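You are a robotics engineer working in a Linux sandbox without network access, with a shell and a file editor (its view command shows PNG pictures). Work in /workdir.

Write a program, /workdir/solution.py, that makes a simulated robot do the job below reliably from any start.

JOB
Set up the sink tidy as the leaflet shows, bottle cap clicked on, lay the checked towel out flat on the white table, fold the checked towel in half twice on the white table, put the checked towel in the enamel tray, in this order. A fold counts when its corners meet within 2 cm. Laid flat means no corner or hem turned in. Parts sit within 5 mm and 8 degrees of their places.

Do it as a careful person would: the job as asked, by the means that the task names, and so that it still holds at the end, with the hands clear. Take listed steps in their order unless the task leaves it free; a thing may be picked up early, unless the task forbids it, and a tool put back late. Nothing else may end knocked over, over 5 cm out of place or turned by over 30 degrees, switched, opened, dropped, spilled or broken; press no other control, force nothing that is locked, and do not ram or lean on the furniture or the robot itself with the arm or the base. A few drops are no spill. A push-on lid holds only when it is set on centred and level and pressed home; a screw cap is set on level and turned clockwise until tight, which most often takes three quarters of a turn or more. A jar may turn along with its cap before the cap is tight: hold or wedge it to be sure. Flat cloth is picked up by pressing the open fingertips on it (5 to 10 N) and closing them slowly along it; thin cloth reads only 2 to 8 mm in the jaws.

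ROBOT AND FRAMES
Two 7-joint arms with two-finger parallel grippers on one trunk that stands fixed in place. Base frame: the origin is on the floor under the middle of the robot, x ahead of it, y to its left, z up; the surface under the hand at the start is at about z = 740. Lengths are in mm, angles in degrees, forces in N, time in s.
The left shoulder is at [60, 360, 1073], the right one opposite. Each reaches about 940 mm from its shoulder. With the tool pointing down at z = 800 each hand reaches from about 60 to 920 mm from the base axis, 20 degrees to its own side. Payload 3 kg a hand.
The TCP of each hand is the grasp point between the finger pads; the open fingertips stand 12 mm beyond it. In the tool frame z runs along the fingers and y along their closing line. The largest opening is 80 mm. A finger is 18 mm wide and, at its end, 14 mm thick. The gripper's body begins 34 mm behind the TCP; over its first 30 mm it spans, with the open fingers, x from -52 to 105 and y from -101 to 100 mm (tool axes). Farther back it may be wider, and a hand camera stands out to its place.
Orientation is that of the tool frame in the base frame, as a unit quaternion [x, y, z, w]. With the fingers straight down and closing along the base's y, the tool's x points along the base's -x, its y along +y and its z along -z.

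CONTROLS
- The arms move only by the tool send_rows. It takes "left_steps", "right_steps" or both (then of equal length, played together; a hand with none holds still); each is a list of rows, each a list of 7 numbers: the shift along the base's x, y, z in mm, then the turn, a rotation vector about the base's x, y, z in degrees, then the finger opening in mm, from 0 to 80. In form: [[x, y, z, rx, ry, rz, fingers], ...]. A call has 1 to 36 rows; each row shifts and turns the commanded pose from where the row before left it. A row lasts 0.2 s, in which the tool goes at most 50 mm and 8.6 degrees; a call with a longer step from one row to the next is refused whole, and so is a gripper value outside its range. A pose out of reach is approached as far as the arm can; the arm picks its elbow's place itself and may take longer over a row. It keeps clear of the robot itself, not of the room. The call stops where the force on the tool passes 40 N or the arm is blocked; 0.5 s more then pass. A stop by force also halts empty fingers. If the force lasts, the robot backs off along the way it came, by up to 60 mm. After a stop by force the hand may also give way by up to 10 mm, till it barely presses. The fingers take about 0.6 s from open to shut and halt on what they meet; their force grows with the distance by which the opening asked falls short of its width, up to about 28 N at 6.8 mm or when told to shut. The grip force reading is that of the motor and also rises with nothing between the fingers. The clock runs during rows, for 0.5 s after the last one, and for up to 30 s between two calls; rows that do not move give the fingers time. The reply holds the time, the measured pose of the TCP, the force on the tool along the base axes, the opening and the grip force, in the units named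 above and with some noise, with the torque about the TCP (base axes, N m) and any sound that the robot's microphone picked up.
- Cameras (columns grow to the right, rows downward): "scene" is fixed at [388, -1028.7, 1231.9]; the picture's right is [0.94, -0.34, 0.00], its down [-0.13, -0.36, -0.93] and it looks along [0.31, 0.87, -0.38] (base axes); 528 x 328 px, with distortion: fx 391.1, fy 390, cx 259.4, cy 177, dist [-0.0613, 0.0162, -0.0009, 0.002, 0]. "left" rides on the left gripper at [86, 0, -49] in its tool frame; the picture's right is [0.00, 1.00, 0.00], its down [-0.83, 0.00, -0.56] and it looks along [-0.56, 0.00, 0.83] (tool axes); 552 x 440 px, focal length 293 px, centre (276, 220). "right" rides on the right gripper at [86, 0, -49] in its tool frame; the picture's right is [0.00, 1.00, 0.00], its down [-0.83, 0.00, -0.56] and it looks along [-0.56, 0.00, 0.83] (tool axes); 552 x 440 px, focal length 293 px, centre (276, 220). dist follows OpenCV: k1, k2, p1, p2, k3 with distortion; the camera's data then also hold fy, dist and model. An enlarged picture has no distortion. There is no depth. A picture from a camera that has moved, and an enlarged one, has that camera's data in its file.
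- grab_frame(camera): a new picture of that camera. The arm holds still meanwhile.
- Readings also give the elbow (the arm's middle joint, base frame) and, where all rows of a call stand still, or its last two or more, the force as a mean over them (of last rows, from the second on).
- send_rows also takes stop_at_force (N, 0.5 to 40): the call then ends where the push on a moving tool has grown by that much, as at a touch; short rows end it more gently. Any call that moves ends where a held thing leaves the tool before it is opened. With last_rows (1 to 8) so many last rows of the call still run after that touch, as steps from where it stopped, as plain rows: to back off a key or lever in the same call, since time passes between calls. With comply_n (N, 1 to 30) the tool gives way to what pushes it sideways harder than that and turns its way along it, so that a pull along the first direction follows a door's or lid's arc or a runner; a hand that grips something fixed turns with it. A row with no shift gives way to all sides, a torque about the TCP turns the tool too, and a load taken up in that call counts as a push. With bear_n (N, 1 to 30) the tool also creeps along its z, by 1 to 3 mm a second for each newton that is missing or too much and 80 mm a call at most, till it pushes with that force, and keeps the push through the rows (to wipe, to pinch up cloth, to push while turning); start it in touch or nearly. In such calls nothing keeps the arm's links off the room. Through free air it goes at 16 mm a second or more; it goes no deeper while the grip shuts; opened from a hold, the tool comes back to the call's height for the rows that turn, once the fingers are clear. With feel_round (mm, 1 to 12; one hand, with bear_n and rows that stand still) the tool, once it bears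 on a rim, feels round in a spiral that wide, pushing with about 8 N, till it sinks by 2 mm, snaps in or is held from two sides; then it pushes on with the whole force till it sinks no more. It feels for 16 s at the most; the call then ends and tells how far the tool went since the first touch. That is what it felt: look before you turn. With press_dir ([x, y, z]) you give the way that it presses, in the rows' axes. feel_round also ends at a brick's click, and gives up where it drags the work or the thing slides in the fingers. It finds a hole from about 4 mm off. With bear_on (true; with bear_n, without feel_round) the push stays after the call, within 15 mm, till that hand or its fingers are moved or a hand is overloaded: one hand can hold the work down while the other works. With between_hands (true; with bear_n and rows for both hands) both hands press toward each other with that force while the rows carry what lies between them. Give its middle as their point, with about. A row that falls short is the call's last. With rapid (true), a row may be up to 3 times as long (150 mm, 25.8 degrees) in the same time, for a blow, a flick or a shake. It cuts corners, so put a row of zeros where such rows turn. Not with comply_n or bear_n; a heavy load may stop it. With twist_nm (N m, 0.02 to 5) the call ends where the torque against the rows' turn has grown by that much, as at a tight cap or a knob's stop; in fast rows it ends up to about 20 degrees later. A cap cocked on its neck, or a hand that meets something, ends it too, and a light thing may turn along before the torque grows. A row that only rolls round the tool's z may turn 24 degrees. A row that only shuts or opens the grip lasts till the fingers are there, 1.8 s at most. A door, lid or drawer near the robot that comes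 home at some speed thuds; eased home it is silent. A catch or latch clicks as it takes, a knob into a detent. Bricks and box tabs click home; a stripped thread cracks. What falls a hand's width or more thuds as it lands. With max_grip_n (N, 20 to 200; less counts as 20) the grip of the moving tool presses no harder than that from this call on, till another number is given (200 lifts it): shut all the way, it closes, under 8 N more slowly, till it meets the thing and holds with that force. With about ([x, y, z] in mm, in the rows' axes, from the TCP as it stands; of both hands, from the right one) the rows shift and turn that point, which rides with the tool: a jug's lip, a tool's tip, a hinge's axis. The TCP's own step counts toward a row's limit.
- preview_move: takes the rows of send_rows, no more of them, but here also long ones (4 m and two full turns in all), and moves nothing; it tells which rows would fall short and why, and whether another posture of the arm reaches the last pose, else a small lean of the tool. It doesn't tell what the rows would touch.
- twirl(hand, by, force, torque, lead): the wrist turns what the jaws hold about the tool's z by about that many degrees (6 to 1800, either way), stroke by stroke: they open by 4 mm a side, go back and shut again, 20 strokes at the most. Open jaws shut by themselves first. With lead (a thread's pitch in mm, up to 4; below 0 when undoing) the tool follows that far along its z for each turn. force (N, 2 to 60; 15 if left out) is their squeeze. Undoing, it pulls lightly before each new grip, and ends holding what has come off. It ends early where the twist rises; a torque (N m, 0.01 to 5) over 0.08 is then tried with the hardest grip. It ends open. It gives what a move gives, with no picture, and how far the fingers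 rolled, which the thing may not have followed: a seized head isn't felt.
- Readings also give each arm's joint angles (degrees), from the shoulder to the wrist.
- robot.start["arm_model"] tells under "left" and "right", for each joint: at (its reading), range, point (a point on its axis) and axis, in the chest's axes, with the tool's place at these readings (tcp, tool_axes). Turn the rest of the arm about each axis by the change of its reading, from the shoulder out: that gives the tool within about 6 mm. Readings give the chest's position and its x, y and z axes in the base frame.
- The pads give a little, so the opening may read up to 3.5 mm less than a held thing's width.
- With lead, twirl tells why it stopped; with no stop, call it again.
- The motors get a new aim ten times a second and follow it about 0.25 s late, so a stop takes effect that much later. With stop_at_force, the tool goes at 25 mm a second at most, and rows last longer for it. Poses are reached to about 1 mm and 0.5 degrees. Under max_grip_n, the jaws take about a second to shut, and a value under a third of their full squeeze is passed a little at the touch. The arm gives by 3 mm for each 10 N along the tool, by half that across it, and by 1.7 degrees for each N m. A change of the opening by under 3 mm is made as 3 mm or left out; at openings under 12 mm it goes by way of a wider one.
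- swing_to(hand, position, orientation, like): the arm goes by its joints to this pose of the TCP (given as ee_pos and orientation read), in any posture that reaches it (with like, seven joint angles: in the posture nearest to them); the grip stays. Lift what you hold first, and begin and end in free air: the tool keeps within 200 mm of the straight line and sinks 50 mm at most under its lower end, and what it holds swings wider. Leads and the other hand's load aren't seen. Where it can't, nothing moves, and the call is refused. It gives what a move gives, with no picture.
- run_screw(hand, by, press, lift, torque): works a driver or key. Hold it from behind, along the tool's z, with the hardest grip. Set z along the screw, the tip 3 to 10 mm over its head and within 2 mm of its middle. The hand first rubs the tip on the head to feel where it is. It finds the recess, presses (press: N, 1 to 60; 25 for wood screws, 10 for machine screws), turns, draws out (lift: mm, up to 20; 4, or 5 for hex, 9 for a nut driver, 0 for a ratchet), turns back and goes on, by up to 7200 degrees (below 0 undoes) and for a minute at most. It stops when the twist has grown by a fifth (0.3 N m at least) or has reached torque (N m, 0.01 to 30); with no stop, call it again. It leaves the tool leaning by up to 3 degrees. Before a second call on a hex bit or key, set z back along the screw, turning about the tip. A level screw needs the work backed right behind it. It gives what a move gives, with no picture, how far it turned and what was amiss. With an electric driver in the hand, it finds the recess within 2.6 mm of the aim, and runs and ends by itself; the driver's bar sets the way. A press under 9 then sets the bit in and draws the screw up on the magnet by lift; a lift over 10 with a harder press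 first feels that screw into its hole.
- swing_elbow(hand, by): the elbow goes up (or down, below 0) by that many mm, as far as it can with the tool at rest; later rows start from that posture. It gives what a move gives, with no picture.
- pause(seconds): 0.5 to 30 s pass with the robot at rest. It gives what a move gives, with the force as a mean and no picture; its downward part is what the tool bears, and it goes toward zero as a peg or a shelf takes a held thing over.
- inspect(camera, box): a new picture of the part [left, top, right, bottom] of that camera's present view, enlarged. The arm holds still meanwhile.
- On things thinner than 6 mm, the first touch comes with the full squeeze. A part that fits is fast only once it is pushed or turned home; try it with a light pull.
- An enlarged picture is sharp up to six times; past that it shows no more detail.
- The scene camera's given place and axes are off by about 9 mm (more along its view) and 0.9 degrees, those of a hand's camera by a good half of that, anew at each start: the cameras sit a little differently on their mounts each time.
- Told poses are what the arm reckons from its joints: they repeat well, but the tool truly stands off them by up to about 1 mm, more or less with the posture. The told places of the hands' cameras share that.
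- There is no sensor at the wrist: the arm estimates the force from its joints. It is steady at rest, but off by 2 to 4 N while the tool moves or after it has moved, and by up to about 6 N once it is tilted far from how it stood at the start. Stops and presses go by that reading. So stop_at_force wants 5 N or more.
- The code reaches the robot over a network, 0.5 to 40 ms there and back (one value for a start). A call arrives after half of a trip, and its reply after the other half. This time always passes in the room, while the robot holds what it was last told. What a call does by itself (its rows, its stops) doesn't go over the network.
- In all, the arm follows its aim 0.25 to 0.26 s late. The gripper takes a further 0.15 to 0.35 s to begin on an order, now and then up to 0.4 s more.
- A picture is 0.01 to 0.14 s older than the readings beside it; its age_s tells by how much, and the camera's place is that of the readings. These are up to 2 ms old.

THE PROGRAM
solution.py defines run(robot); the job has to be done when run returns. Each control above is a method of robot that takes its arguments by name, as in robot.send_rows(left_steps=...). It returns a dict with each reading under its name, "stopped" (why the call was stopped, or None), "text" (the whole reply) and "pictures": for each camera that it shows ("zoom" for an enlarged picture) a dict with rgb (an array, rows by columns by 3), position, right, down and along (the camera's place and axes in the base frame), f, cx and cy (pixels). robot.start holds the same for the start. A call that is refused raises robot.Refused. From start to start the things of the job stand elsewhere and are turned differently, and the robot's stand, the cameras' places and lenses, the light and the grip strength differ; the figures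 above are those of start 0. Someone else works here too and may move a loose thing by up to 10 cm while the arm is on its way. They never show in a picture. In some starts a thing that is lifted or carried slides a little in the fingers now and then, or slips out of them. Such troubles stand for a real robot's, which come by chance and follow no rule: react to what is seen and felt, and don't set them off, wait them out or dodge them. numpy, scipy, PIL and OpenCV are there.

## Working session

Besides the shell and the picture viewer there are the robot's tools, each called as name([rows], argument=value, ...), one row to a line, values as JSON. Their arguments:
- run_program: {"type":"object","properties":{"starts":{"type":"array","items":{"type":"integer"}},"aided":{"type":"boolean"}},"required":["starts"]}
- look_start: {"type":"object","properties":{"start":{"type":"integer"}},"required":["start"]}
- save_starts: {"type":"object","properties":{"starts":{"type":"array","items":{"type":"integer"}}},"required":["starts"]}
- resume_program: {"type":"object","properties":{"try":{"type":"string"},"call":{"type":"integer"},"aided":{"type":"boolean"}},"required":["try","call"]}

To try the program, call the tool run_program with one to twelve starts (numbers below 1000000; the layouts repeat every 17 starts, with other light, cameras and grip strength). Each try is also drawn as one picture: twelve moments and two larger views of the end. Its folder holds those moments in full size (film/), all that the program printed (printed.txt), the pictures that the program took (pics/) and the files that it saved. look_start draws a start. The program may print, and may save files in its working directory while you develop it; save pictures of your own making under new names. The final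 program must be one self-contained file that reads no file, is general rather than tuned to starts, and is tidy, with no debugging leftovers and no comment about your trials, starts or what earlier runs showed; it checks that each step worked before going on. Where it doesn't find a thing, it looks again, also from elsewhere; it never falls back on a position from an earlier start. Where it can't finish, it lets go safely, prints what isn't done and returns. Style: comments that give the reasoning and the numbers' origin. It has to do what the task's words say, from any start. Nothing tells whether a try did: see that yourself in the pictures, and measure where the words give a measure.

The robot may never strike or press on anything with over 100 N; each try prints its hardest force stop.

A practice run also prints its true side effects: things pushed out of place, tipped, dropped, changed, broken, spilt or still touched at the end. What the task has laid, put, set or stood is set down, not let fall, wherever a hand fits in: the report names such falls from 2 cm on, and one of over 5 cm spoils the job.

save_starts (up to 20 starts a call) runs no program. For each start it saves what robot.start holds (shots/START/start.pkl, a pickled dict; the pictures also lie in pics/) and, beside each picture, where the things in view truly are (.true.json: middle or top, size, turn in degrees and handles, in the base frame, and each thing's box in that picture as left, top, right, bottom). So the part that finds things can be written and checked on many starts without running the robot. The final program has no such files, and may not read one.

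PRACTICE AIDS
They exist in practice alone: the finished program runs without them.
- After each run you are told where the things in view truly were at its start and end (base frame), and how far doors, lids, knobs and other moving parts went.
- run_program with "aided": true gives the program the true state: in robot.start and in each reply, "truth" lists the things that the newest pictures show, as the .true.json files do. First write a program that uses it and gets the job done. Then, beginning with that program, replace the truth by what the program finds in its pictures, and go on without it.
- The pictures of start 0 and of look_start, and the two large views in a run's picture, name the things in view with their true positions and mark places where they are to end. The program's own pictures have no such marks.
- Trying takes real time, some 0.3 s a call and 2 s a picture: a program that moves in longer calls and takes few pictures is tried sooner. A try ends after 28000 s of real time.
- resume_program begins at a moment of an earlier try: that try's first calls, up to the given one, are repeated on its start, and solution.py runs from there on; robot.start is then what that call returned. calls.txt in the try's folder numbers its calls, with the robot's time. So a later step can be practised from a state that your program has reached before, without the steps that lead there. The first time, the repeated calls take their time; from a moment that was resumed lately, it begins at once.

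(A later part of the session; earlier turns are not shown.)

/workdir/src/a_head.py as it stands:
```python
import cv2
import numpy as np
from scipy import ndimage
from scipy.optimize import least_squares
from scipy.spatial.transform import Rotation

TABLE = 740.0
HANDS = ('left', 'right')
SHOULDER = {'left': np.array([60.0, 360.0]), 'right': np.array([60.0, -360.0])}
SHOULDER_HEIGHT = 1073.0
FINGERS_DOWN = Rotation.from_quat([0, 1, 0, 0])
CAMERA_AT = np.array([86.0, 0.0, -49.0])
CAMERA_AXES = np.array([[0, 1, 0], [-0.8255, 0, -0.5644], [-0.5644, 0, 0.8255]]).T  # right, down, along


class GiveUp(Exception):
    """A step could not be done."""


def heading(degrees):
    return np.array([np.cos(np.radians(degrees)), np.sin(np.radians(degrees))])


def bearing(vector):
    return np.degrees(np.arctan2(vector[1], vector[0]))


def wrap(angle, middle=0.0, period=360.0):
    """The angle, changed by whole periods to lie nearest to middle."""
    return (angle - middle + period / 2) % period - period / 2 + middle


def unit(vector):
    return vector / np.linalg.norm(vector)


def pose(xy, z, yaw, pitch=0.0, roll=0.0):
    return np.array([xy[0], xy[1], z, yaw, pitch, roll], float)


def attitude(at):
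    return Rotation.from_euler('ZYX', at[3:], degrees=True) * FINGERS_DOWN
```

```bash
cd /workdir; cat src/c1_shapes.py src/c2_view.py
```

```text
# A thing's place is (x, y, z of its foot, yaw, pitch, roll). Round things are given by their outline
# (radius, height) from the foot up, the others by length, width and height.
PROFILES = {
    'cup': [(26.8, 0), (26.8, 66)],
    'brush': [(19.5, 0), (20, 16), (21, 34), (18, 37), (9, 46), (9, 72), (14.7, 84), (14.5, 95), (11, 100), (4, 101)],
    'bottle': [(26.3, 0), (26.5, 83.5), (10.7, 100), (10.7, 114)],
    'cap': [(14.4, 0), (14.6, 13), (13, 17), (4.5, 19), (4.5, 27)]}
BLOCKS = {'tidy': (156, 110, 32), 'sponge': (84, 22.4, 57.4), 'tray': (232, 316, 26)}
HOLES, HOLE_RADIUS = ((-39, -16), (39, -16)), 28.0
CUP_BORE = 25.7
SLOT, SLOT_SIZE = (0, 36), (88, 25.5)
LEAFLET_LEAN = 0.5  # mm back for each mm up


def axes_of(place):
    return Rotation.from_euler('ZYX', place[3:], degrees=True).as_matrix()


def to_base(place, points):
    return points @ axes_of(place).T + place[:3]


def to_own(place, points):
    return (points - place[:3]) @ axes_of(place)


def grid(xs, ys, zs):
    return np.array(np.meshgrid(xs, ys, zs)).reshape(3, -1).T


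def circle(count):
    return heading(np.arange(count) * 360 / count).T


def distance_to(name, place, points):
    """Signed distances of points from a thing."""
    x, y, up = np.moveaxis(to_own(place, points), -1, 0)
    if name in PROFILES:
        outline = np.array(PROFILES[name], float)
        chain = np.vstack([[0, 0], outline, [0, outline[-1, 1]]])
        out = np.hypot(x, y)
        gaps = []
        for (r, h), (dr, dh) in zip(chain, np.diff(chain, axis=0)):
            share = np.clip(((out - r) * dr + (up - h) * dh) / (dr * dr + dh * dh), 0, 1)
            gaps.append(np.hypot(out - r - share * dr, up - h - share * dh))
        inside = out < np.interp(up, outline[:, 1], outline[:, 0], left=0, right=0)
        return np.min(gaps, axis=0) * np.where(inside, -1, 1)
    if name == 'leaflet':  # its place is the middle of its lower edge; an A3 sheet
        beyond = np.array([np.abs(x) - 210, (LEAFLET_LEAN * up - y) * 0.9, up - 265])
    else:
        length, width, top = BLOCKS[name]
        beyond = np.array([np.abs(x) - length / 2, np.abs(y) - width / 2, np.abs(up - top / 2) - top / 2])
    return np.linalg.norm(np.maximum(beyond, 0), axis=0) + np.minimum(beyond.max(axis=0), 0)


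def line_edge(start, end, margin):
    """Rows of (point, direction) along a straight edge, its ends left out."""
    start, end = np.array(start, float), np.array(end, float)
    length = np.linalg.norm(end - start)
    way = (end - start) / length
    return [np.r_[start + s * way, way] for s in np.arange(margin, length - margin + 0.1, max(3, length / 40))]


def ring_edge(middle, radius, height, directions):
    return [np.r_[middle + radius * d, height, -d[1], d[0], 0] for d in directions]


def frame_edges(middle, size, height):
    corners = [np.r_[np.add(middle, np.multiply(size, sign) / 2), height]
               for sign in ((-1, -1), (1, -1), (1, 1), (-1, 1))]
    return [row for k in range(4) for row in line_edge(corners[k - 1], corners[k], 4)]


def block_outline(size, eye, margin):
    """The edges of a box between a face that the eye sees and one that it does not."""
    middle, half = np.array([0, 0, size[2] / 2]), np.array(size) / 2
    rows = []
    for along, a, b in ((0, 1, 2), (1, 2, 0), (2, 0, 1)):
        for sign_a, sign_b in ((-1, -1), (-1, 1), (1, -1), (1, 1)):
            if (sign_a * (eye - middle)[a] > half[a]) != (sign_b * (eye - middle)[b] > half[b]):
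                ends = np.tile(half, (2, 1))
                ends[:, [a, b]] *= sign_a, sign_b
                ends[0, along] *= -1
                rows += line_edge(*(ends + middle), margin)
    return rows


def round_outline(profile, eye):
    """Where the lines of sight graze a turned thing: on its flanks, and on the rings where flanks meet."""
    outline = np.array(profile, float)
    steps = np.diff(outline, axis=0)
    normals = np.vstack([[0, -1], [unit(np.array([dh, -dr])) for dr, dh in steps], [0, 1]])
    rows = []
    for start, step, (out, up) in zip(outline, steps, normals[1:]):
        count = int(np.ceil(np.linalg.norm(step) / 4))
        for radius, height in start + np.outer((np.arange(count) + 0.5) / count, step):
            cosine = (radius - up * (eye[2] - height) / out) / max(np.hypot(*eye[:2]), 1e-6)
            for side in (-1, 1) if abs(cosine) < 1 else ():
                d = heading(bearing(eye) + side * np.degrees(np.arccos(cosine)))
                rows.append(np.r_[radius * d, height, unit(np.r_[step[0] * d, step[1]])])
    for k, (radius, height) in enumerate(outline):
        around = circle(int(radius * 2.2))
        seen = [out * (around @ eye[:2] - radius) + up * (eye[2] - height) > 0 for out, up in normals[k:k + 2]]
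        if normals[k + 1, 1] > normals[k, 1]:
            rows += ring_edge(np.zeros(2), radius, height, around[seen[0] != seen[1]])
    return rows


def edges_of(name, eye):
    """Rows of (point, direction), in the thing's frame, of the edges that show from the eye."""
    if name == 'tidy':
        length, width, top = BLOCKS[name]
        rows = frame_edges((0, 0), (length, width), top) + frame_edges(SLOT, SLOT_SIZE, top)
        rows += [row for hole in HOLES for row in ring_edge(np.array(hole), HOLE_RADIUS, top, circle(48))]
    elif name in BLOCKS:
        rows = block_outline(BLOCKS[name], eye, 25 if name == 'tray' else 5)
    else:
        rows = round_outline(PROFILES[name], eye)
    if name == 'cup':  # the rim's inner edge shows far better than its outer one
        top = PROFILES[name][-1][1]
        rows = [row for row in rows if row[2] < top] + ring_edge(np.zeros(2), CUP_BORE, top, circle(60))
    return np.array(rows)
class View:
    """A picture of a hand's camera."""

    def __init__(self, picture, opening, mount):
        self.rgb = picture['rgb'].astype(np.float32)
        self.focal, self.centre = picture['f'], np.array([picture['cx'], picture['cy']]) - 0.5
        self.told_eye = np.array(picture['position'], float)
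        self.told_axes = np.array([picture['right'], picture['down'], picture['along']], float).T
        self.tone = np.log(cv2.GaussianBlur(self.rgb, (0, 0), 0.7) + 40)
        self.colours = {}
        self.correct(mount)
        self.free = self.outside_fingers(opening)

    def correct(self, mount):
        """The mount is the camera's true shift (mm) and turn (degrees) from its told place, in its own axes."""
        self.eye = self.told_eye + self.told_axes @ mount[:3]
        self.axes = self.told_axes @ Rotation.from_rotvec(mount[3:], degrees=True).as_matrix()

    def project(self, points):
        seen = (points - self.eye) @ self.axes
        return seen[..., :2] / np.maximum(seen[..., 2:], 1) * self.focal + self.centre

    def rays(self, pixels):
        return np.c_[(pixels - self.centre) / self.focal, np.ones(len(pixels))] @ self.axes.T

    def outside_fingers(self, opening):
        free = np.ones(self.rgb.shape[:2], np.float32)
        free[:3] = free[-3:] = free[:, :3] = free[:, -3:] = 0
        for side in (-1, 1):
            finger = np.vstack([grid([-11, 11], side * (opening / 2 + np.array([-1.5, 17])), [13, -12]),
                                grid([-14, 14], side * (opening / 2 + np.array([6, 42])), [-36])])
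            hull = self.project(((finger - CAMERA_AT) @ CAMERA_AXES) @ self.told_axes.T + self.told_eye)
            cv2.fillConvexPoly(free, cv2.convexHull(hull.astype(np.int32)), 0)
        return free

    def shows(self, points, things):
        """Which points are in the picture, and hidden neither by the fingers nor by the things."""
        shown = sample(self.free, self.project(points)[None])[0] > 0.99
        toward = self.eye - points
        toward /= np.linalg.norm(toward, axis=1, keepdims=True)
        sight = points[:, None] + toward[:, None] * np.arange(7, 150, 5)[:, None]
        for name, (place, margin) in things.items():
            shown &= distance_to(name, place, sight).min(axis=1) > margin
        return shown

    def colour(self, name):
        """How much each pixel has the named colour (0 to 1), with the table taken as white."""
        if name not in self.colours:
            smooth = cv2.GaussianBlur(self.rgb, (0, 0), 0.6)
            bright = smooth.sum(axis=2)
            white = np.median(smooth[bright >= np.percentile(bright, 70)], axis=0)
            red, green, blue = np.moveaxis(smooth / white, -1, 0)
            total = red + green + blue + 0.08
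            excess = {'red': np.minimum(red - green - 0.13 * total, red - green - 2 * (green - blue)) / total * 8,
                      'blue': ((blue - red) / total - 0.04) * 20}[name]
            self.colours[name] = np.clip(excess + 0.5, 0, 1).astype(np.float32)
        return self.colours[name]

    def contrast(self, pixels, normals):
        """How sharply the colour changes across the normals, at the pixels."""
        return np.linalg.norm(sample(self.tone, pixels + 0.6 * normals) - sample(self.tone, pixels - 0.6 * normals),
                              axis=-1)


def sample(image, pixels):
    pixels = pixels.astype(np.float32)
    return cv2.remap(image, pixels[..., 0], pixels[..., 1], cv2.INTER_LINEAR)


def match_edges(view, name, place, others, span):
    """Pairs the thing's edge points with the picture's edges. A wide span looks for one shift of the whole
    outline, a narrow one searches across each edge. Gives rows of (own point, pixel, normal, contrast)."""
    edges = edges_of(name, to_own(place, view.eye))
    points = to_base(place, edges[:, :3])
    shown = view.shows(points, {**{other: (at, 2.0) for other, at in others.items()}, name: (place, -0.8)})
    if shown.sum() < 8:
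        return np.empty((0, 8))
    edges, points = edges[shown], points[shown]
    pixels = view.project(points)
    along = view.project(points + edges[:, 3:] @ axes_of(place).T) - pixels
    along /= np.linalg.norm(along, axis=1, keepdims=True) + 1e-9
    normals = along[:, ::-1] * [1, -1]
    if span > 6:
        shifts = grid(*[np.arange(-span, span + 1)] * 2, [0])[:, :2]
        score = np.sqrt(view.contrast(pixels[:, None] + shifts, normals[:, None])).mean(axis=0)
        return np.c_[edges[:, :3], pixels + shifts[score.argmax()], normals, np.ones(len(pixels))]
    offsets = np.arange(-span - 0.5, span + 0.6, 0.5)
    across = pixels[:, None] + offsets[:, None] * normals[:, None]
    contrast = sum(view.contrast(across + k * along[:, None], normals[:, None]) for k in (-1.2, 0, 1.2)) / 3
    before, at, after = contrast[:, :-2], contrast[:, 1:-1], contrast[:, 2:]
    peaks = np.where((at > before) & (at >= after), at * np.exp(-(offsets[1:-1] / span) ** 2), 0)
    best = np.arange(len(peaks)), peaks.argmax(axis=1)
    fine = 0.25 * (before - after)[best] / np.minimum((before - 2 * at + after)[best], -1e-6)
    found = pixels + (offsets[1:-1][best[1]] + np.clip(fine, -0.3, 0.3))[:, None] * normals
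    return np.c_[edges[:, :3], found, normals, np.where(peaks[best] > 0, at[best], 0)]


def fit(name, place, views, others, free, spans=(9, 4, 2.5, 2), mount=None):
    """Fits the free components of a thing's place to the edges in the views, and the camera's mount if one
    is given (it is changed in place). Gives the place and the share of the outline that was met."""
    place, free = place.copy(), list(free)
    for span in spans:
        matches = [match_edges(view, name, place, others, span) for view in views]
        weights = np.minimum(np.concatenate(matches)[:, 7] / 0.25, 1)
        if len(weights) < 15:
            return place, 0.0
        first = place[free]

        def misses(values):
            place[free] = values[:len(free)]
            if mount is not None:
                mount[:] = values[len(free):]
                for view in views:
                    view.correct(mount)
            return np.concatenate([((view.project(to_base(place, m[:, :3])) - m[:, 3:5]) * m[:, 5:7]).sum(axis=1)
                                   for view, m in zip(views, matches)])

        def cost(values):
            miss = misses(values)
            # The small terms hold what the pictures leave open; mounts are off by about 3 mm and 0.3 degrees.
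            return np.r_[weights * miss / (1 + (miss / (0.25 * span)) ** 2) ** 0.25,
                         (values[:len(free)] - first) * 0.02,
                         values[len(free):] / np.repeat([3, 0.3], 3) if mount is not None else []]

        miss = misses(least_squares(cost, np.r_[first, mount if mount is not None else []], max_nfev=15).x)
    return place, float(np.mean((np.abs(miss) < 1.3) & (weights > 0.25)))
```

```bash
cd /workdir; cat src/c4_cloth.py src/d_plan.py src/z_dbg.py; cat dev/mk.sh dev/res.sh
```

```text
class Cloth:
    """The towel's outline on the table, as a map with one cell for each mm."""
    ORIGIN, SHAPE = np.array([150, -450]), (900, 1250)

    def __init__(self, view, height=2):
        cells = np.dstack([*(np.indices(self.SHAPE) + self.ORIGIN[:, None, None]), np.full(self.SHAPE, TABLE + height)])
        pixels = view.project(cells)
        self.seen = sample(view.free, pixels) > 0.99
        red = ((sample(view.colour('red'), pixels) > 0.5) & self.seen).astype(np.uint8)
        red = cv2.morphologyEx(red, cv2.MORPH_OPEN, np.ones((3, 3), np.uint8))
        # The pale stripes between the red checks are 12 mm wide.
        whole = cv2.morphologyEx(red, cv2.MORPH_CLOSE, cv2.getStructuringElement(cv2.MORPH_ELLIPSE, (31, 31)))
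        outlines = cv2.findContours(whole, cv2.RETR_EXTERNAL, cv2.CHAIN_APPROX_NONE)[0]
        self.mask = np.zeros(self.SHAPE, np.uint8)
        self.area = 0
        if outlines:
            outline = max(outlines, key=cv2.contourArea)
            cv2.fillPoly(self.mask, [outline], 1)
            self.area = int(self.mask.sum())
            self.outline = (outline[:, 0, ::-1] + self.ORIGIN).astype(float)
            self.middle = np.array(ndimage.center_of_mass(self.mask)) + self.ORIGIN
            count, _, stats, centres = cv2.connectedComponentsWithStats(red & self.mask)
            self.checks = count - 1
            self.squares = centres[(stats[:, 4] > 640) & (stats[:, 4] < 1050), ::-1] + self.ORIGIN
            self.whole = self.seen[cv2.dilate(self.mask, np.ones((7, 7), np.uint8)) > 0].all()
            self.turn = wrap(-cv2.minAreaRect(outline)[2], 0, 90)
            self.ahead, self.left = heading(self.turn), heading(self.turn + 90)
            self.size = np.ptp(self.outline @ np.c_[self.ahead, self.left], axis=0)

    def corner(self, ahead, left):
        """The corner on the far (1) or near (-1), and the left (1) or right (-1) side."""
        return self.outline[np.argmax(self.outline @ (ahead * self.ahead + left * self.left))]

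    def covers(self, points):
        cells = np.clip(np.round(points - self.ORIGIN).astype(int), 0, np.subtract(self.SHAPE, 1))
        return self.mask[cells[..., 0], cells[..., 1]] > 0

    def edge(self, near, outward):
        """How far the cloth reaches beyond a point near its edge (below 0: it ends before the point)."""
        steps = np.arange(-70, 70)
        on = self.covers(near + np.outer(steps, outward))
        return steps[on][-1] if on.any() else steps[0]

    def spot_along(self, near, outward, opening, inset=10):
        """Where fingers that close along the edge stand with both tips on the cloth."""
        along = np.array([-outward[1], outward[0]])
        reach = min(self.edge(near + side * (opening / 2 + 2) * along, outward) for side in (-1, 0, 1))
        return near + (reach - inset) * outward


PITCH = 40.0


def weave(cloth, seed):
    """Numbers the whole checks by (row, column), going from neighbour to neighbour from the one nearest to seed."""
    squares = cloth.squares
    found = {(0, 0): np.linalg.norm(squares - seed, axis=1).argmin()}
    queue = [(0, 0)]
    for row, column in queue:
        for step in ((1, 0), (-1, 0), (0, 1), (0, -1)):
            guess = squares[found[row, column]] + PITCH * (step[0] * cloth.ahead + step[1] * cloth.left)
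            miss = np.linalg.norm(squares - guess, axis=1)
            cell = row + step[0], column + step[1]
            if miss.min() < 11 and cell not in found and miss.argmin() not in found.values():
                found[cell] = miss.argmin()
                queue.append(cell)
    cells = np.array(list(found)) - np.min(list(found), axis=0)
    net = np.full((*cells.max(axis=0) + 1, 2), np.nan)
    net[cells[:, 0], cells[:, 1]] = squares[list(found.values())]
    return net
def hand_points(opening):
    """Points on the lower side of the fingers, the body, the camera and the wrist, in the tool frame."""
    half = opening / 2
    return np.vstack([
        grid([-9, 0, 9], [-half - 14, -half, half, half + 14], [12]),
        grid([-10, 10], [-half - 26, half + 26], [-14]),
        grid(np.linspace(-42, 36, 7), np.linspace(-101, 101, 17), [-34]),
        grid([-52, 36], np.linspace(-104, 104, 9), [-64, -110]),
        grid(np.linspace(48, 105, 6), [-20, 0, 20], [-34, -64]),
        *[np.c_[62 * circle(12), np.full(12, z)] for z in (-150, -200, -250)]])


def clearance(poses, points, things):
    """The least distance of tool-frame points from the things, for each of the poses."""
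    poses = np.atleast_2d(poses)
    turned = (Rotation.from_euler('ZYX', poses[:, 3:], degrees=True) * FINGERS_DOWN).as_matrix()
    placed = np.einsum('nij,pj->npi', turned, points) + poses[:, None, :3]
    return np.min([placed[..., 2].min(axis=1) * 0 + 999] + [distance_to(name, place, placed).min(axis=1) for name, place in things.items()], axis=0)


def in_reach(hand, at):
    """The elbow must be neither stretched nor folded up, and the last joint off its stops."""
    return 250 < np.linalg.norm(wrist_of(hand, at)) < 704 and abs(at[3] - middle_yaw(hand, at)) < 160


def leaned(hand, at):
    """The pose, with the fingers tipped toward or away from the shoulder as far as reaching it takes."""
    turn = heading(bearing(at[:2] - SHOULDER[hand]) - at[3])
    for lean in sorted(range(-40, 41, 4), key=abs):
        tipped = at + np.r_[0, 0, 0, 0, -lean * turn[0], lean * turn[1]]
        if in_reach(hand, tipped):
            return tipped
    return at


def viewpoint(hand, target, distance, yaw, pitches, things):
    """A pose whose camera has the target in the middle of the part of its picture that is above the fingers."""
    sight = CAMERA_AT + distance * CAMERA_AXES @ unit(np.array([0, -0.22, 1]))
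    for pitch in pitches:
        at = pose((0, 0), 0, yaw, pitch)
        at[:3] = target - attitude(at).apply(sight)
        if in_reach(hand, at) and clearance(at, hand_points(80), things)[0] > 18:
            return at
    return None
import pickle
def log(*a):
    with open('log.txt', 'a') as f: print(*a, file=f)
class Dbg:
    n = 0
def snap(rig, cam, name=''):
    rep = rig.call('grab_frame', camera=cam)
    Dbg.n += 1
    if name: pickle.dump({'pic': rep['pictures'][cam], 'truth': rep.get('truth'), 'state': {k: v for k, v in rig.state.items() if k not in ('pictures', 'arm_model')}}, open(f'{Dbg.n:03d}_{name}.pkl', 'wb'))
    return rep['pictures'][cam]
TRUTH = {}
def truth(rig):
    TRUTH.update({t['name']: t for t in rig.state.get('truth') or []})
    return TRUTH
def tw(rig, tag=''):
    t = truth(rig)['checked towel']
    log(f"  [{rig.state['time_s']:.0f}] towel {tag}", np.array(t['own_corners']).astype(int).tolist(), t['top_z'], t['lies_open'])
    return np.array(t['own_corners'])
def say(rig, tag, hands=HANDS):
    log(f"[{rig.state['time_s']:.0f}] {tag}:", '; '.join(f"{h[0]} p={rig.measured(h)[:3].round(1).tolist()} F={rig.force(h).tolist()} w={rig.width(h)}" for h in hands))
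def rect(c, s, yaw):
    u, v = heading(yaw), heading(yaw + 90)
    return np.array([np.array(c[:2]) + i * s[0] / 2 * u + j * s[1] / 2 * v for i, j in ((-1, -1), (1, -1), (1, 1), (-1, 1))])
def near_far(c):
    c = c[:, :2]; o = np.argsort(c[:, 0]); n = c[o[:2]]; f = c[o[2:]]
    n = n[np.argsort(n[:, 1])]; f = f[np.argsort(f[:, 1])]
    return n[0], f[0], f[1], n[1]
#!/bin/bash
cd /workdir; F=""; for a in "$@"; do F="$F dev/$a.py"; done; cat src/a_head.py src/b_rig.py src/c*.py src/d_plan.py src/z_dbg.py $F > solution.py; python3 -m py_compile solution.py; date
#!/bin/sh
grep -E "STOP|SHORT|refused" runs/$1_start*/log.txt | sed 's/runs.\(...\)_start//; s/.log.txt//' | cut -c1-${2:-170}
```

```bash
cd /workdir; cat dev/h0.py dev/m0.py
```

```text
NAMES = {'tidy': 'sink tidy', 'sponge': 'dish sponge', 'cup': 'brush cup', 'brush': 'pot brush', 'bottle': 'soap bottle', 'cap': 'bottle cap', 'tray': 'enamel tray', 'leaflet': 'sink tidy leaflet'}
W = {}
def see(rig, hand, tag):
    view = View(snap(rig, hand, tag), rig.width(hand), MOUNT[hand])
    for k, n in NAMES.items():
        for t in rig.state['truth']:
            if t['name'] != n: continue
            p = np.array([*t['centre'][:2], t['foot_top_z'][0], t['yaw'], 0, 0], float)
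            if k == 'leaflet': p[:2] -= 96 * heading(p[3] + 90)
            if k in W and np.linalg.norm(p[:2] - W[k][:2]) > 6 and not tag.startswith(k): log('   MOVED', k, W[k], p, tag)
            if t['tilt'] > 2: log('   TILT', k, t['tilt'], tag)
            W[k] = p
    truth(rig)
    return view
MOUNT = {h: np.zeros(6) for h in HANDS}
SEAT = {'sponge': (0, 36, 6), 'cup': (-39, -16, 6), 'brush': (-39, -16, 10), 'bottle': (39, -16, 6), 'cap': (39, -16, 106)}
GRIP = {'sponge': (54, 45, 36), 'cup': (62, 76, 64), 'brush': (90, 56, 44), 'bottle': (112, 48, 40), 'cap': (16, 54, 44)}
ENTRY = {'sponge': 32, 'cup': 32, 'brush': 72, 'bottle': 32, 'cap': 120}
def seat(name):
    t = W['tidy']; x, y, z = SEAT[name]
    return np.r_[t[:2] + x * heading(t[3]) + y * heading(t[3] + 90), TABLE + z, t[3], 0, 0]
def others(*names): return {k: v for k, v in W.items() if k not in names}
def plan(name):
    h = 'right'; src, dst = W[name], seat(name); height, wide, narrow = GRIP[name]
    flat = name == 'sponge'
    def best(place, opening, yaws, rolls, pitch, along):
        xy = place[:2] + along * heading(place[3]); mid = middle_yaw(h, xy)
        P = np.array([pose(xy, place[2] + height, wrap(place[3] + y, mid), pitch, r) for y in yaws for r in rolls])
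        c = np.minimum(clearance(P, hand_points(opening), others(name)), 16)
        ok = np.array([in_reach(h, p) and in_reach(h, p + [0, 0, 130, 0, 0, 0]) for p in P])
        off = np.abs(P[:, 3] - mid)
        s = np.where(ok, c, -999) - np.abs(P[:, 3] - mid + 30) / 60 - np.maximum(off - 145, 0) / 3 - np.abs(P[:, 5]) / 4
        if flat: s -= np.abs(wrap(P[:, 3] - place[3], 0, 180)) / 5
        return s.max(), P[s.argmax()], c[s.argmax()]
    plans = []
    around = np.arange(0, 360, 10)
    for pitch in (0, 12, -12, 22, 32):
        for along in (0, -22, 22) if flat else (0,):
            for yaw in (0, 180) if flat else around if name == 'bottle' else (None,):
                if yaw is None: a, b = best(src, wide, around, [0], pitch, 0), best(dst, narrow, around, [0], pitch, 0)
                else:
                    a = best(src, wide, yaw + np.array([0, -10, 10, -20, 20] if flat else [0]), (0, -9, 9, -18, 18) if flat else [0], pitch, along)
                    b = best(dst, narrow, [yaw], [0], pitch, along)
                plans.append((min(a[0], b[0]) + 0.2 * max(a[0], b[0]) - abs(pitch) * 0.2 - abs(along) / 8, a[1], b[1], a[2], b[2], along))
    best = max(plans, key=lambda p: p[0])
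    log('  plan', name, np.round(best[1]), np.round(best[2]), np.round(best[3:], 1))
    return best[1:3]
def travel(rig, hand, goal, load=None, skip=(), step=45):
    start = rig.aim[hand]; pts = hand_points(max(rig.grip[hand], 40))
    if load is not None: pts = np.vstack([pts, load])
    for z in np.arange(max(start[2], goal[2]), 1200, 15):
        a, b = start.copy(), goal.copy(); a[2] = b[2] = z
        way = np.linspace(a, b, 14)
        if clearance(way[1:-1], pts, others(*skip)).min() > (6 if load is not None else 20): break
    return rig.move({hand: a, 'step': step}, {hand: b, 'step': step}, {hand: goal, 'step': step})
def orbit(rig, hand, target, distance, count, tag, pitches=(0, 15, -12, 30, 42), spread=135):
    c = [viewpoint(hand, target, distance, y, pitches, W) for y in middle_yaw(hand, target) + np.arange(-spread, spread + 1, 15)]
    c = [p for p in c if p is not None]
    idx = np.unique(np.linspace(0, len(c) - 1, count).round().astype(int))
    if abs(c[-1][3] - rig.aim[hand][3]) < abs(c[0][3] - rig.aim[hand][3]): idx = idx[::-1]
    rig.grip[hand] = 80; views = []
    for i in idx: travel(rig, hand, c[i]); rig.unwind(hand); views.append(see(rig, hand, tag))
    return views
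def assemble(rig):
    h = 'right'
    V = orbit(rig, h, W['tidy'][:3] + [0, 0, 32], 240, 4, 'tidy_orbit'); fit('tidy', W['tidy'], V, others('tidy'), (0, 1, 3), (16, 9, 4, 2.5, 2, 2), MOUNT[h])
    for name in SEAT:
        orbit(rig, h, W[name][:3] + [0, 0, 40], 230, 3, name + '_orbit', (-12, 0, 15, 30, 42) if name == 'bottle' else (0, 15, -12, 30, 42), 120)
        A, B = plan(name); height, wide, narrow = GRIP[name]
        rig.grip[h] = wide
        travel(rig, h, A + [0, 0, 70, 0, 0, 0]); see(rig, h, name + '_hover')
        if np.linalg.norm(W[name][:2] - A[:2]) > 2:
            A, B = plan(name); travel(rig, h, A + [0, 0, 70, 0, 0, 0])
        rig.move({h: A + [0, 0, 20, 0, 0, 0], 'step': 25}, {h: A, 'step': 10}); see(rig, h, name + '_open')
        rig.jaws([h], [19 if name == 'sponge' else 0]); say(rig, name + ' gripped', [h]); see(rig, h, name + '_shut')
        r = PROFILES[name][0][0] if name in PROFILES else 0
        foot = np.array([[*(r * heading(a)), 0] for a in range(0, 360, 30)]) if r else grid([-42, 0, 42], [-12, 12], [0]) @ Rotation.from_euler('z', W['tidy'][3], degrees=True).as_matrix().T
        load = attitude(B).inv().apply(foot + np.r_[seat(name)[:2] - B[:2], -height])
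        if A[5]: rig.go(h, A + [0, 0, 25, 0, 0, 0], 15)
        over = B.copy(); over[2] = TABLE + ENTRY[name] + 9 + height
        travel(rig, h, over, load, (name,), 30); see(rig, h, name + '_over'); say(rig, 'over', [h])
        err = seat(name) - W[name]; log('   error', err[:2].round(1), round(wrap(err[3])), 'z', W[name][2] - rig.aim[h][2] + height)
        if np.abs(err[:2]).max() > 1.2: B[:2] += err[:2]; over[:2] += err[:2]; rig.go(h, over)
        if name == 'cap':
            rig.go(h, B - [0, 0, 12, 0, 0, 0], 2, stop_at_force=8); say(rig, 'touch', [h])
            st = rig.shift([h], (0, 0, -14), 1.5, stop_at_force=28); say(rig, 'pressed', [h]); log(rig.state['text'][-300:])
        else:
            rig.go(h, B - [0, 0, 3, 0, 0, 0], 4, stop_at_force=8); say(rig, f'in (want {B[2]})', [h])
        see(rig, h, name + '_in')
        rig.jaws([h], [narrow]); rig.go(h, np.r_[rig.aim[h][:2], 945, rig.aim[h][3:]]); see(rig, h, name + '_done')
        err = seat(name) - W[name]; log('   SEATED', name, err[:3].round(1).tolist(), round(wrap(err[3])))
        if np.abs(err[:3]).max() > 3: print('BAD', name, err[:3].round())

SIDES = (('left', 1), ('right', -1))
def at_height(at, z): return np.r_[at[:2], z, at[3:]]
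def bear(rig, spots, force, layers=1):
    hands = list(spots); at = lambda z: {h: at_height(spots[h], z) for h in hands}
    rig.move(at(815), {**at(790), 'step': 13})
    zero = {h: rig.force(h)[2] for h in hands}
    rig.move({**at(753 + 1.5 * layers), 'step': 12})
    done = set(); hist = []
    for k in range(10):
        lack = {h: force - (rig.force(h)[2] - zero[h]) for h in hands}; hist.append([round(float(force - v), 1) for h, v in lack.items()])
        done |= {h for h in hands if lack[h] < 0.2 * force}
        if len(done) == len(hands): break
        rig.move({h: rig.aim[h] - np.r_[0, 0, np.clip(lack[h] / 3.8, 0.7, 2.5), 0, 0, 0] for h in hands if h not in done})
    log('   bear', len(hist), hist[-2:], [round(float(rig.aim[h][2]), 1) for h in hands])
    return {h: rig.aim[h][2] for h in hands}
PARK = {'left': pose((440, 620), 1020, -45), 'right': pose((480, -380), 1060, 45)}
def approach(rig, spots, opening, z=930):
    rig.grip.update({h: opening for h in spots})
    goals = {h: leaned(h, at_height(spots[h], z)) if h in spots else PARK[h] for h in HANDS}
    up = {h: at_height(rig.aim[h], max(rig.aim[h][2], z)) for h in HANDS}
    if rig.aim['right'][2] > 1070 and 'right' in spots: rig.move({'right': (goals['right'] + rig.aim['right']) / 2}, goals)
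    else: rig.move(up, goals)
    for h in spots: rig.unwind(h)
def take(rig, spots, opening, force, tag, layers=1, inward=None):
    approach(rig, spots, opening); hands = list(spots)
    for k in range(3):
        z = bear(rig, spots, force, layers)
        rig.jaws(hands, [0], max_grip_n=20)
        rig.move({**{h: rig.aim[h] + [0, 0, 20, 0, 0, 0] for h in hands}, 'step': 10}, max_grip_n=200)
        log('   held', tag, [rig.width(h) for h in hands])
        miss = [h for h in hands if rig.width(h) <= 0.9]
        if not miss: return z
        print('miss', tag, end='; ')
        rig.shift(hands, (0, 0, -16), 9); rig.jaws(hands, [opening])
        for h in miss: spots[h][:2] += 7 * unit(inward - spots[h][:2])
        rig.shift(hands, (0, 0, 60))
    raise GiveUp('miss ' + tag)
def moved(rig, hands, by, step=45): return {**{h: rig.aim[h] + np.r_[by, 0, 0, 0] for h in hands}, 'step': step}
def up(rig, hands, first=(0, 0, 0)): rig.move(*[moved(rig, hands, first, 8)] * any(first), moved(rig, hands, np.add(first, (0, 0, 30)), 15), moved(rig, hands, np.add(first, (0, 0, 170))))
def overview(rig, xy, name, height=2, distance=470):
    rig.grip.update(left=80, right=80); xy = np.array([max(xy[0], 490), xy[1]])
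    goal = viewpoint('right', np.r_[xy, TABLE], distance, 180, (22, 14, 30, 6, -4), {})
    rig.move({'left': (PARK['left'] + rig.aim['left']) / 2, 'right': (goal + 3 * rig.aim['right']) / 4}, {'left': PARK['left'], 'right': goal})
    if np.abs(rig.aim['right'] - goal).max() > 5:
        try: rig.call('swing_to', hand='right', position=goal[:3].tolist(), orientation=attitude(goal).as_quat().tolist(), like=upright_joints('right', goal).tolist()); rig.aim['right'] = goal
        except rig.robot.Refused: log('   overview refused')
    for h in HANDS: rig.unwind(h)
    c = Cloth(see(rig, 'right', name), height); t = tw(rig, name)
    log('   cloth', c.area, c.checks, c.whole, c.size.round(), round(c.turn), [c.corner(*s).tolist() for s in ((-1, -1), (1, -1), (1, 1), (-1, 1))])
    return c, t
def state(c=None): t = TRUTH['checked towel']; return f"{t['lies_open']} z{t['top_z']:.0f}" + (f" a{c.area // 1000}" if c else '')
def spread4(t): return round(max(np.linalg.norm(a - b) for a in t for b in t))
def slide(rig, to):
    t = W['tray']; h = 'left'; rig.grip[h] = 24; grip = lambda t, z: pose(t[:2] + 116 * heading(t[3]), z, t[3] + 90)
    approach(rig, {h: grip(t, 900)}, 24, 900)
    rig.move({h: grip(t, 800)}, {h: grip(t, 766), 'step': 17})
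    rig.jaws([h], [0]); rig.go(h, grip(to, 766), 22)
    rig.jaws([h], [24]); rig.shift([h], (0, 0, 160)); see(rig, h, ''); log('   tray', W['tray'], to)
def pair(xy, z, half, turn, step, roll=0, pitch=0):
    d = half * heading(turn)
    return {'left': leaned('left', pose(xy + d, z, turn - 180, pitch, -roll)), 'right': leaned('right', pose(xy - d, z, turn, pitch, roll)), 'step': step}
def rel(t, b): return ((t - t.mean(0))[:, :2] @ np.c_[heading(b), heading(b + 90)]).round().astype(int).tolist()
def sides(t): return [round(np.linalg.norm(t[i] - t[i - 1])) for i in range(4)]
def flat(t): T = TRUTH['checked towel']; return np.abs(np.array(sides(t)) - [511, 353, 513, 352]).max() < 8 and T['top_z'] < 752
def corners(rig, tag, hand='right'): snap(rig, hand, tag); snap(rig, 'scene'); truth(rig); return tw(rig, tag)
TIDYX = [501, 646, 609, 547, 568, 578, 513, 502, 617, 607, 581, 556, 569, 422, 651, 461, 671]
def begin(robot):
    rig = Rig(robot); truth(rig)
    rig.move({'left': pose((560, 360), 1120, 0, 20), 'right': pose((520, -340), 1120, 0, 20)})
    see(rig, 'right', ''); see(rig, 'left', '')
    rig.move({'left': pose((660, 260), 1100, 0, 12), 'right': pose((680, -340), 1100, 0, 12)})
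    see(rig, 'right', ''); see(rig, 'left', '')
    return rig, TIDYX.index(int(W['tidy'][0]))
def corner_spots(c, inward=0):
    if inward: return {h: pose(p + (c.edge(p, c.ahead) - 26) * c.ahead, 750, c.turn - side * 90) for h, side in SIDES for p in [c.corner(1, side) - inward * side * c.left]}
    return {h: pose(c.spot_along(c.corner(1, side) - 26 * c.ahead, side * c.left, 40), 750, c.turn - side * 90) for h, side in SIDES}
def corner_goals(c, left):
    l, r = c.corner(1, 1), c.corner(1, -1); y = max(r[1], left + 135); x = (l[0] + r[0]) / 2
    return {'left': np.array([x, max(l[1] + 70, y + 310)]), 'right': np.array([x, y])}
def draw_near(rig, c, left):
    G = corner_goals(c, left)
    need = next(d for d in range(0, 300, 5) if all(in_reach(h, pose(G[h] - [d + 14, 0], 750, -side * 90)) for h, side in SIDES))
    if need <= 12: return False
    p = (c.corner(-1, 1) + c.corner(-1, -1)) / 2 + 60 * c.ahead; h = 'right'
    approach(rig, {h: pose(p, 760, c.turn)}, 70)
    rig.move({h: pose(p, 810, c.turn)}, {h: pose(p, 760, c.turn), 'step': 15}); rig.jaws([h], [0], max_grip_n=20)
    rig.move({h: pose(p - [need + 5, 0], 766, c.turn), 'step': 15}); print('near', need, end=' '); rig.jaws([h], [60], max_grip_n=200); up(rig, [h])
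    return True
def press_pose(h, xy, yaw):
    P = [leaned(h, pose(xy, 752, yaw + d)) for d in range(-180, 181, 15)]; P = np.array([p for p in P if in_reach(h, p)])
    return P[np.argmax(np.minimum(clearance(P, hand_points(0), others()), 15) - np.abs(P[:, 3] - yaw) / 40 - np.abs(P[:, 4:]).sum(1) / 5)]
def draw_out(rig, c, left):
    goals = corner_goals(c, left)
    G = {h: press_pose(h, c.corner(1, side) - 12 * c.ahead - (6 if side > 0 else 14) * side * c.left, c.turn - side * 90) for h, side in SIDES}
    approach(rig, G, 0); bear(rig, G, 5)
    rig.move({**{h: rig.aim[h] + np.r_[goals[h] - c.corner(1, side), 0, 0, 0, 0] for h, side in SIDES}, 'step': 14}); up(rig, HANDS)
def spread(rig, c, near, yc, front, inward=0):
    G = corner_spots(c, inward)
    z = take(rig, G, 40, 7, 'corner', 1, c.middle)
    half = max(170, np.linalg.norm(G['left'][:2] - G['right'][:2]) / 2 - 10)
    two = lambda x, z, step: pair(np.array([x, yc]), z, half, 90, step)
    first, stop = front - 15, near + 328
    if rig.move(moved(rig, HANDS, (-20, 0, 50), 20), two(560, 1120, 30)): raise GiveUp('lift')
    half = max(215 - inward, half - 10)
    if rig.move(two(560, 1120, 12), stop_at_force=10): raise GiveUp('stretch')
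    pull = lambda: (rig.force('right')[1] - rig.force('left')[1]) / 2
    hist = [round(float(pull()), 1)]
    for half in range(int(half) + 6, 256, 6):
        if rig.move(two(560, 1120, 6)): raise GiveUp('stretch2')
        hist.append(round(float(pull()), 1))
        if hist[-1] - min(hist) > 3: break
    log('   stretch', half, hist); half -= 5
    if min(rig.width(h) for h in HANDS) < 0.9: raise GiveUp('lost')
    rig.move(two(first, 1110, 28), two(first, 1030, 20), two(stop - 100, 825, 22), two(stop - 30, 785, 14), two(stop, 769, 10))
    rig.jaws(HANDS, [70], max_grip_n=20); up(rig, HANDS)
def drag(rig, x, yc, way, half=190):
    G = {h: pose((x, yc + side * half), 750, -side * 90) for h, side in SIDES}
    approach(rig, G, 0, 860); bear(rig, G, 4.5)
    rig.move({**{h: rig.aim[h] + np.r_[way, side * 5, 0, 0, 0, 0] for h, side in SIDES}, 'step': 14}); up(rig, HANDS)
def lay_flat(rig, front, left, yc):
    c, t = overview(rig, np.array(TRUTH['checked towel']['corners']).mean(0)[:2] + [30, 0], 'pleated')
    if draw_near(rig, c, left): c, t = overview(rig, c.middle - [30, 0], 'pleated')
    draw_out(rig, c, left); c, t = overview(rig, c.middle + [30, 60], 'drawn')
    laid, near = max(front + 45, 440), max(front + 25, 380)
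    for k in range(2):
        spread(rig, c, laid, yc, front, 70 * k)
        drag(rig, laid + 90, yc, -112); back = near - laid + 112
        x = next(x for x in range(int(near + 314), 0, -5) if all(in_reach(h, pose((x + 8, yc + side * 175), 750, -side * 90)) for h, side in SIDES))
        drag(rig, x - back, yc, back, 170)
        c, t = overview(rig, (near + 177, yc), 'flat'); print('flat', state(c), sides(t), (t.mean(0)[:2] - (near + 177, yc)).round(), end='; ')
        if flat(t): return c, t
    raise GiveUp('not flat')
```

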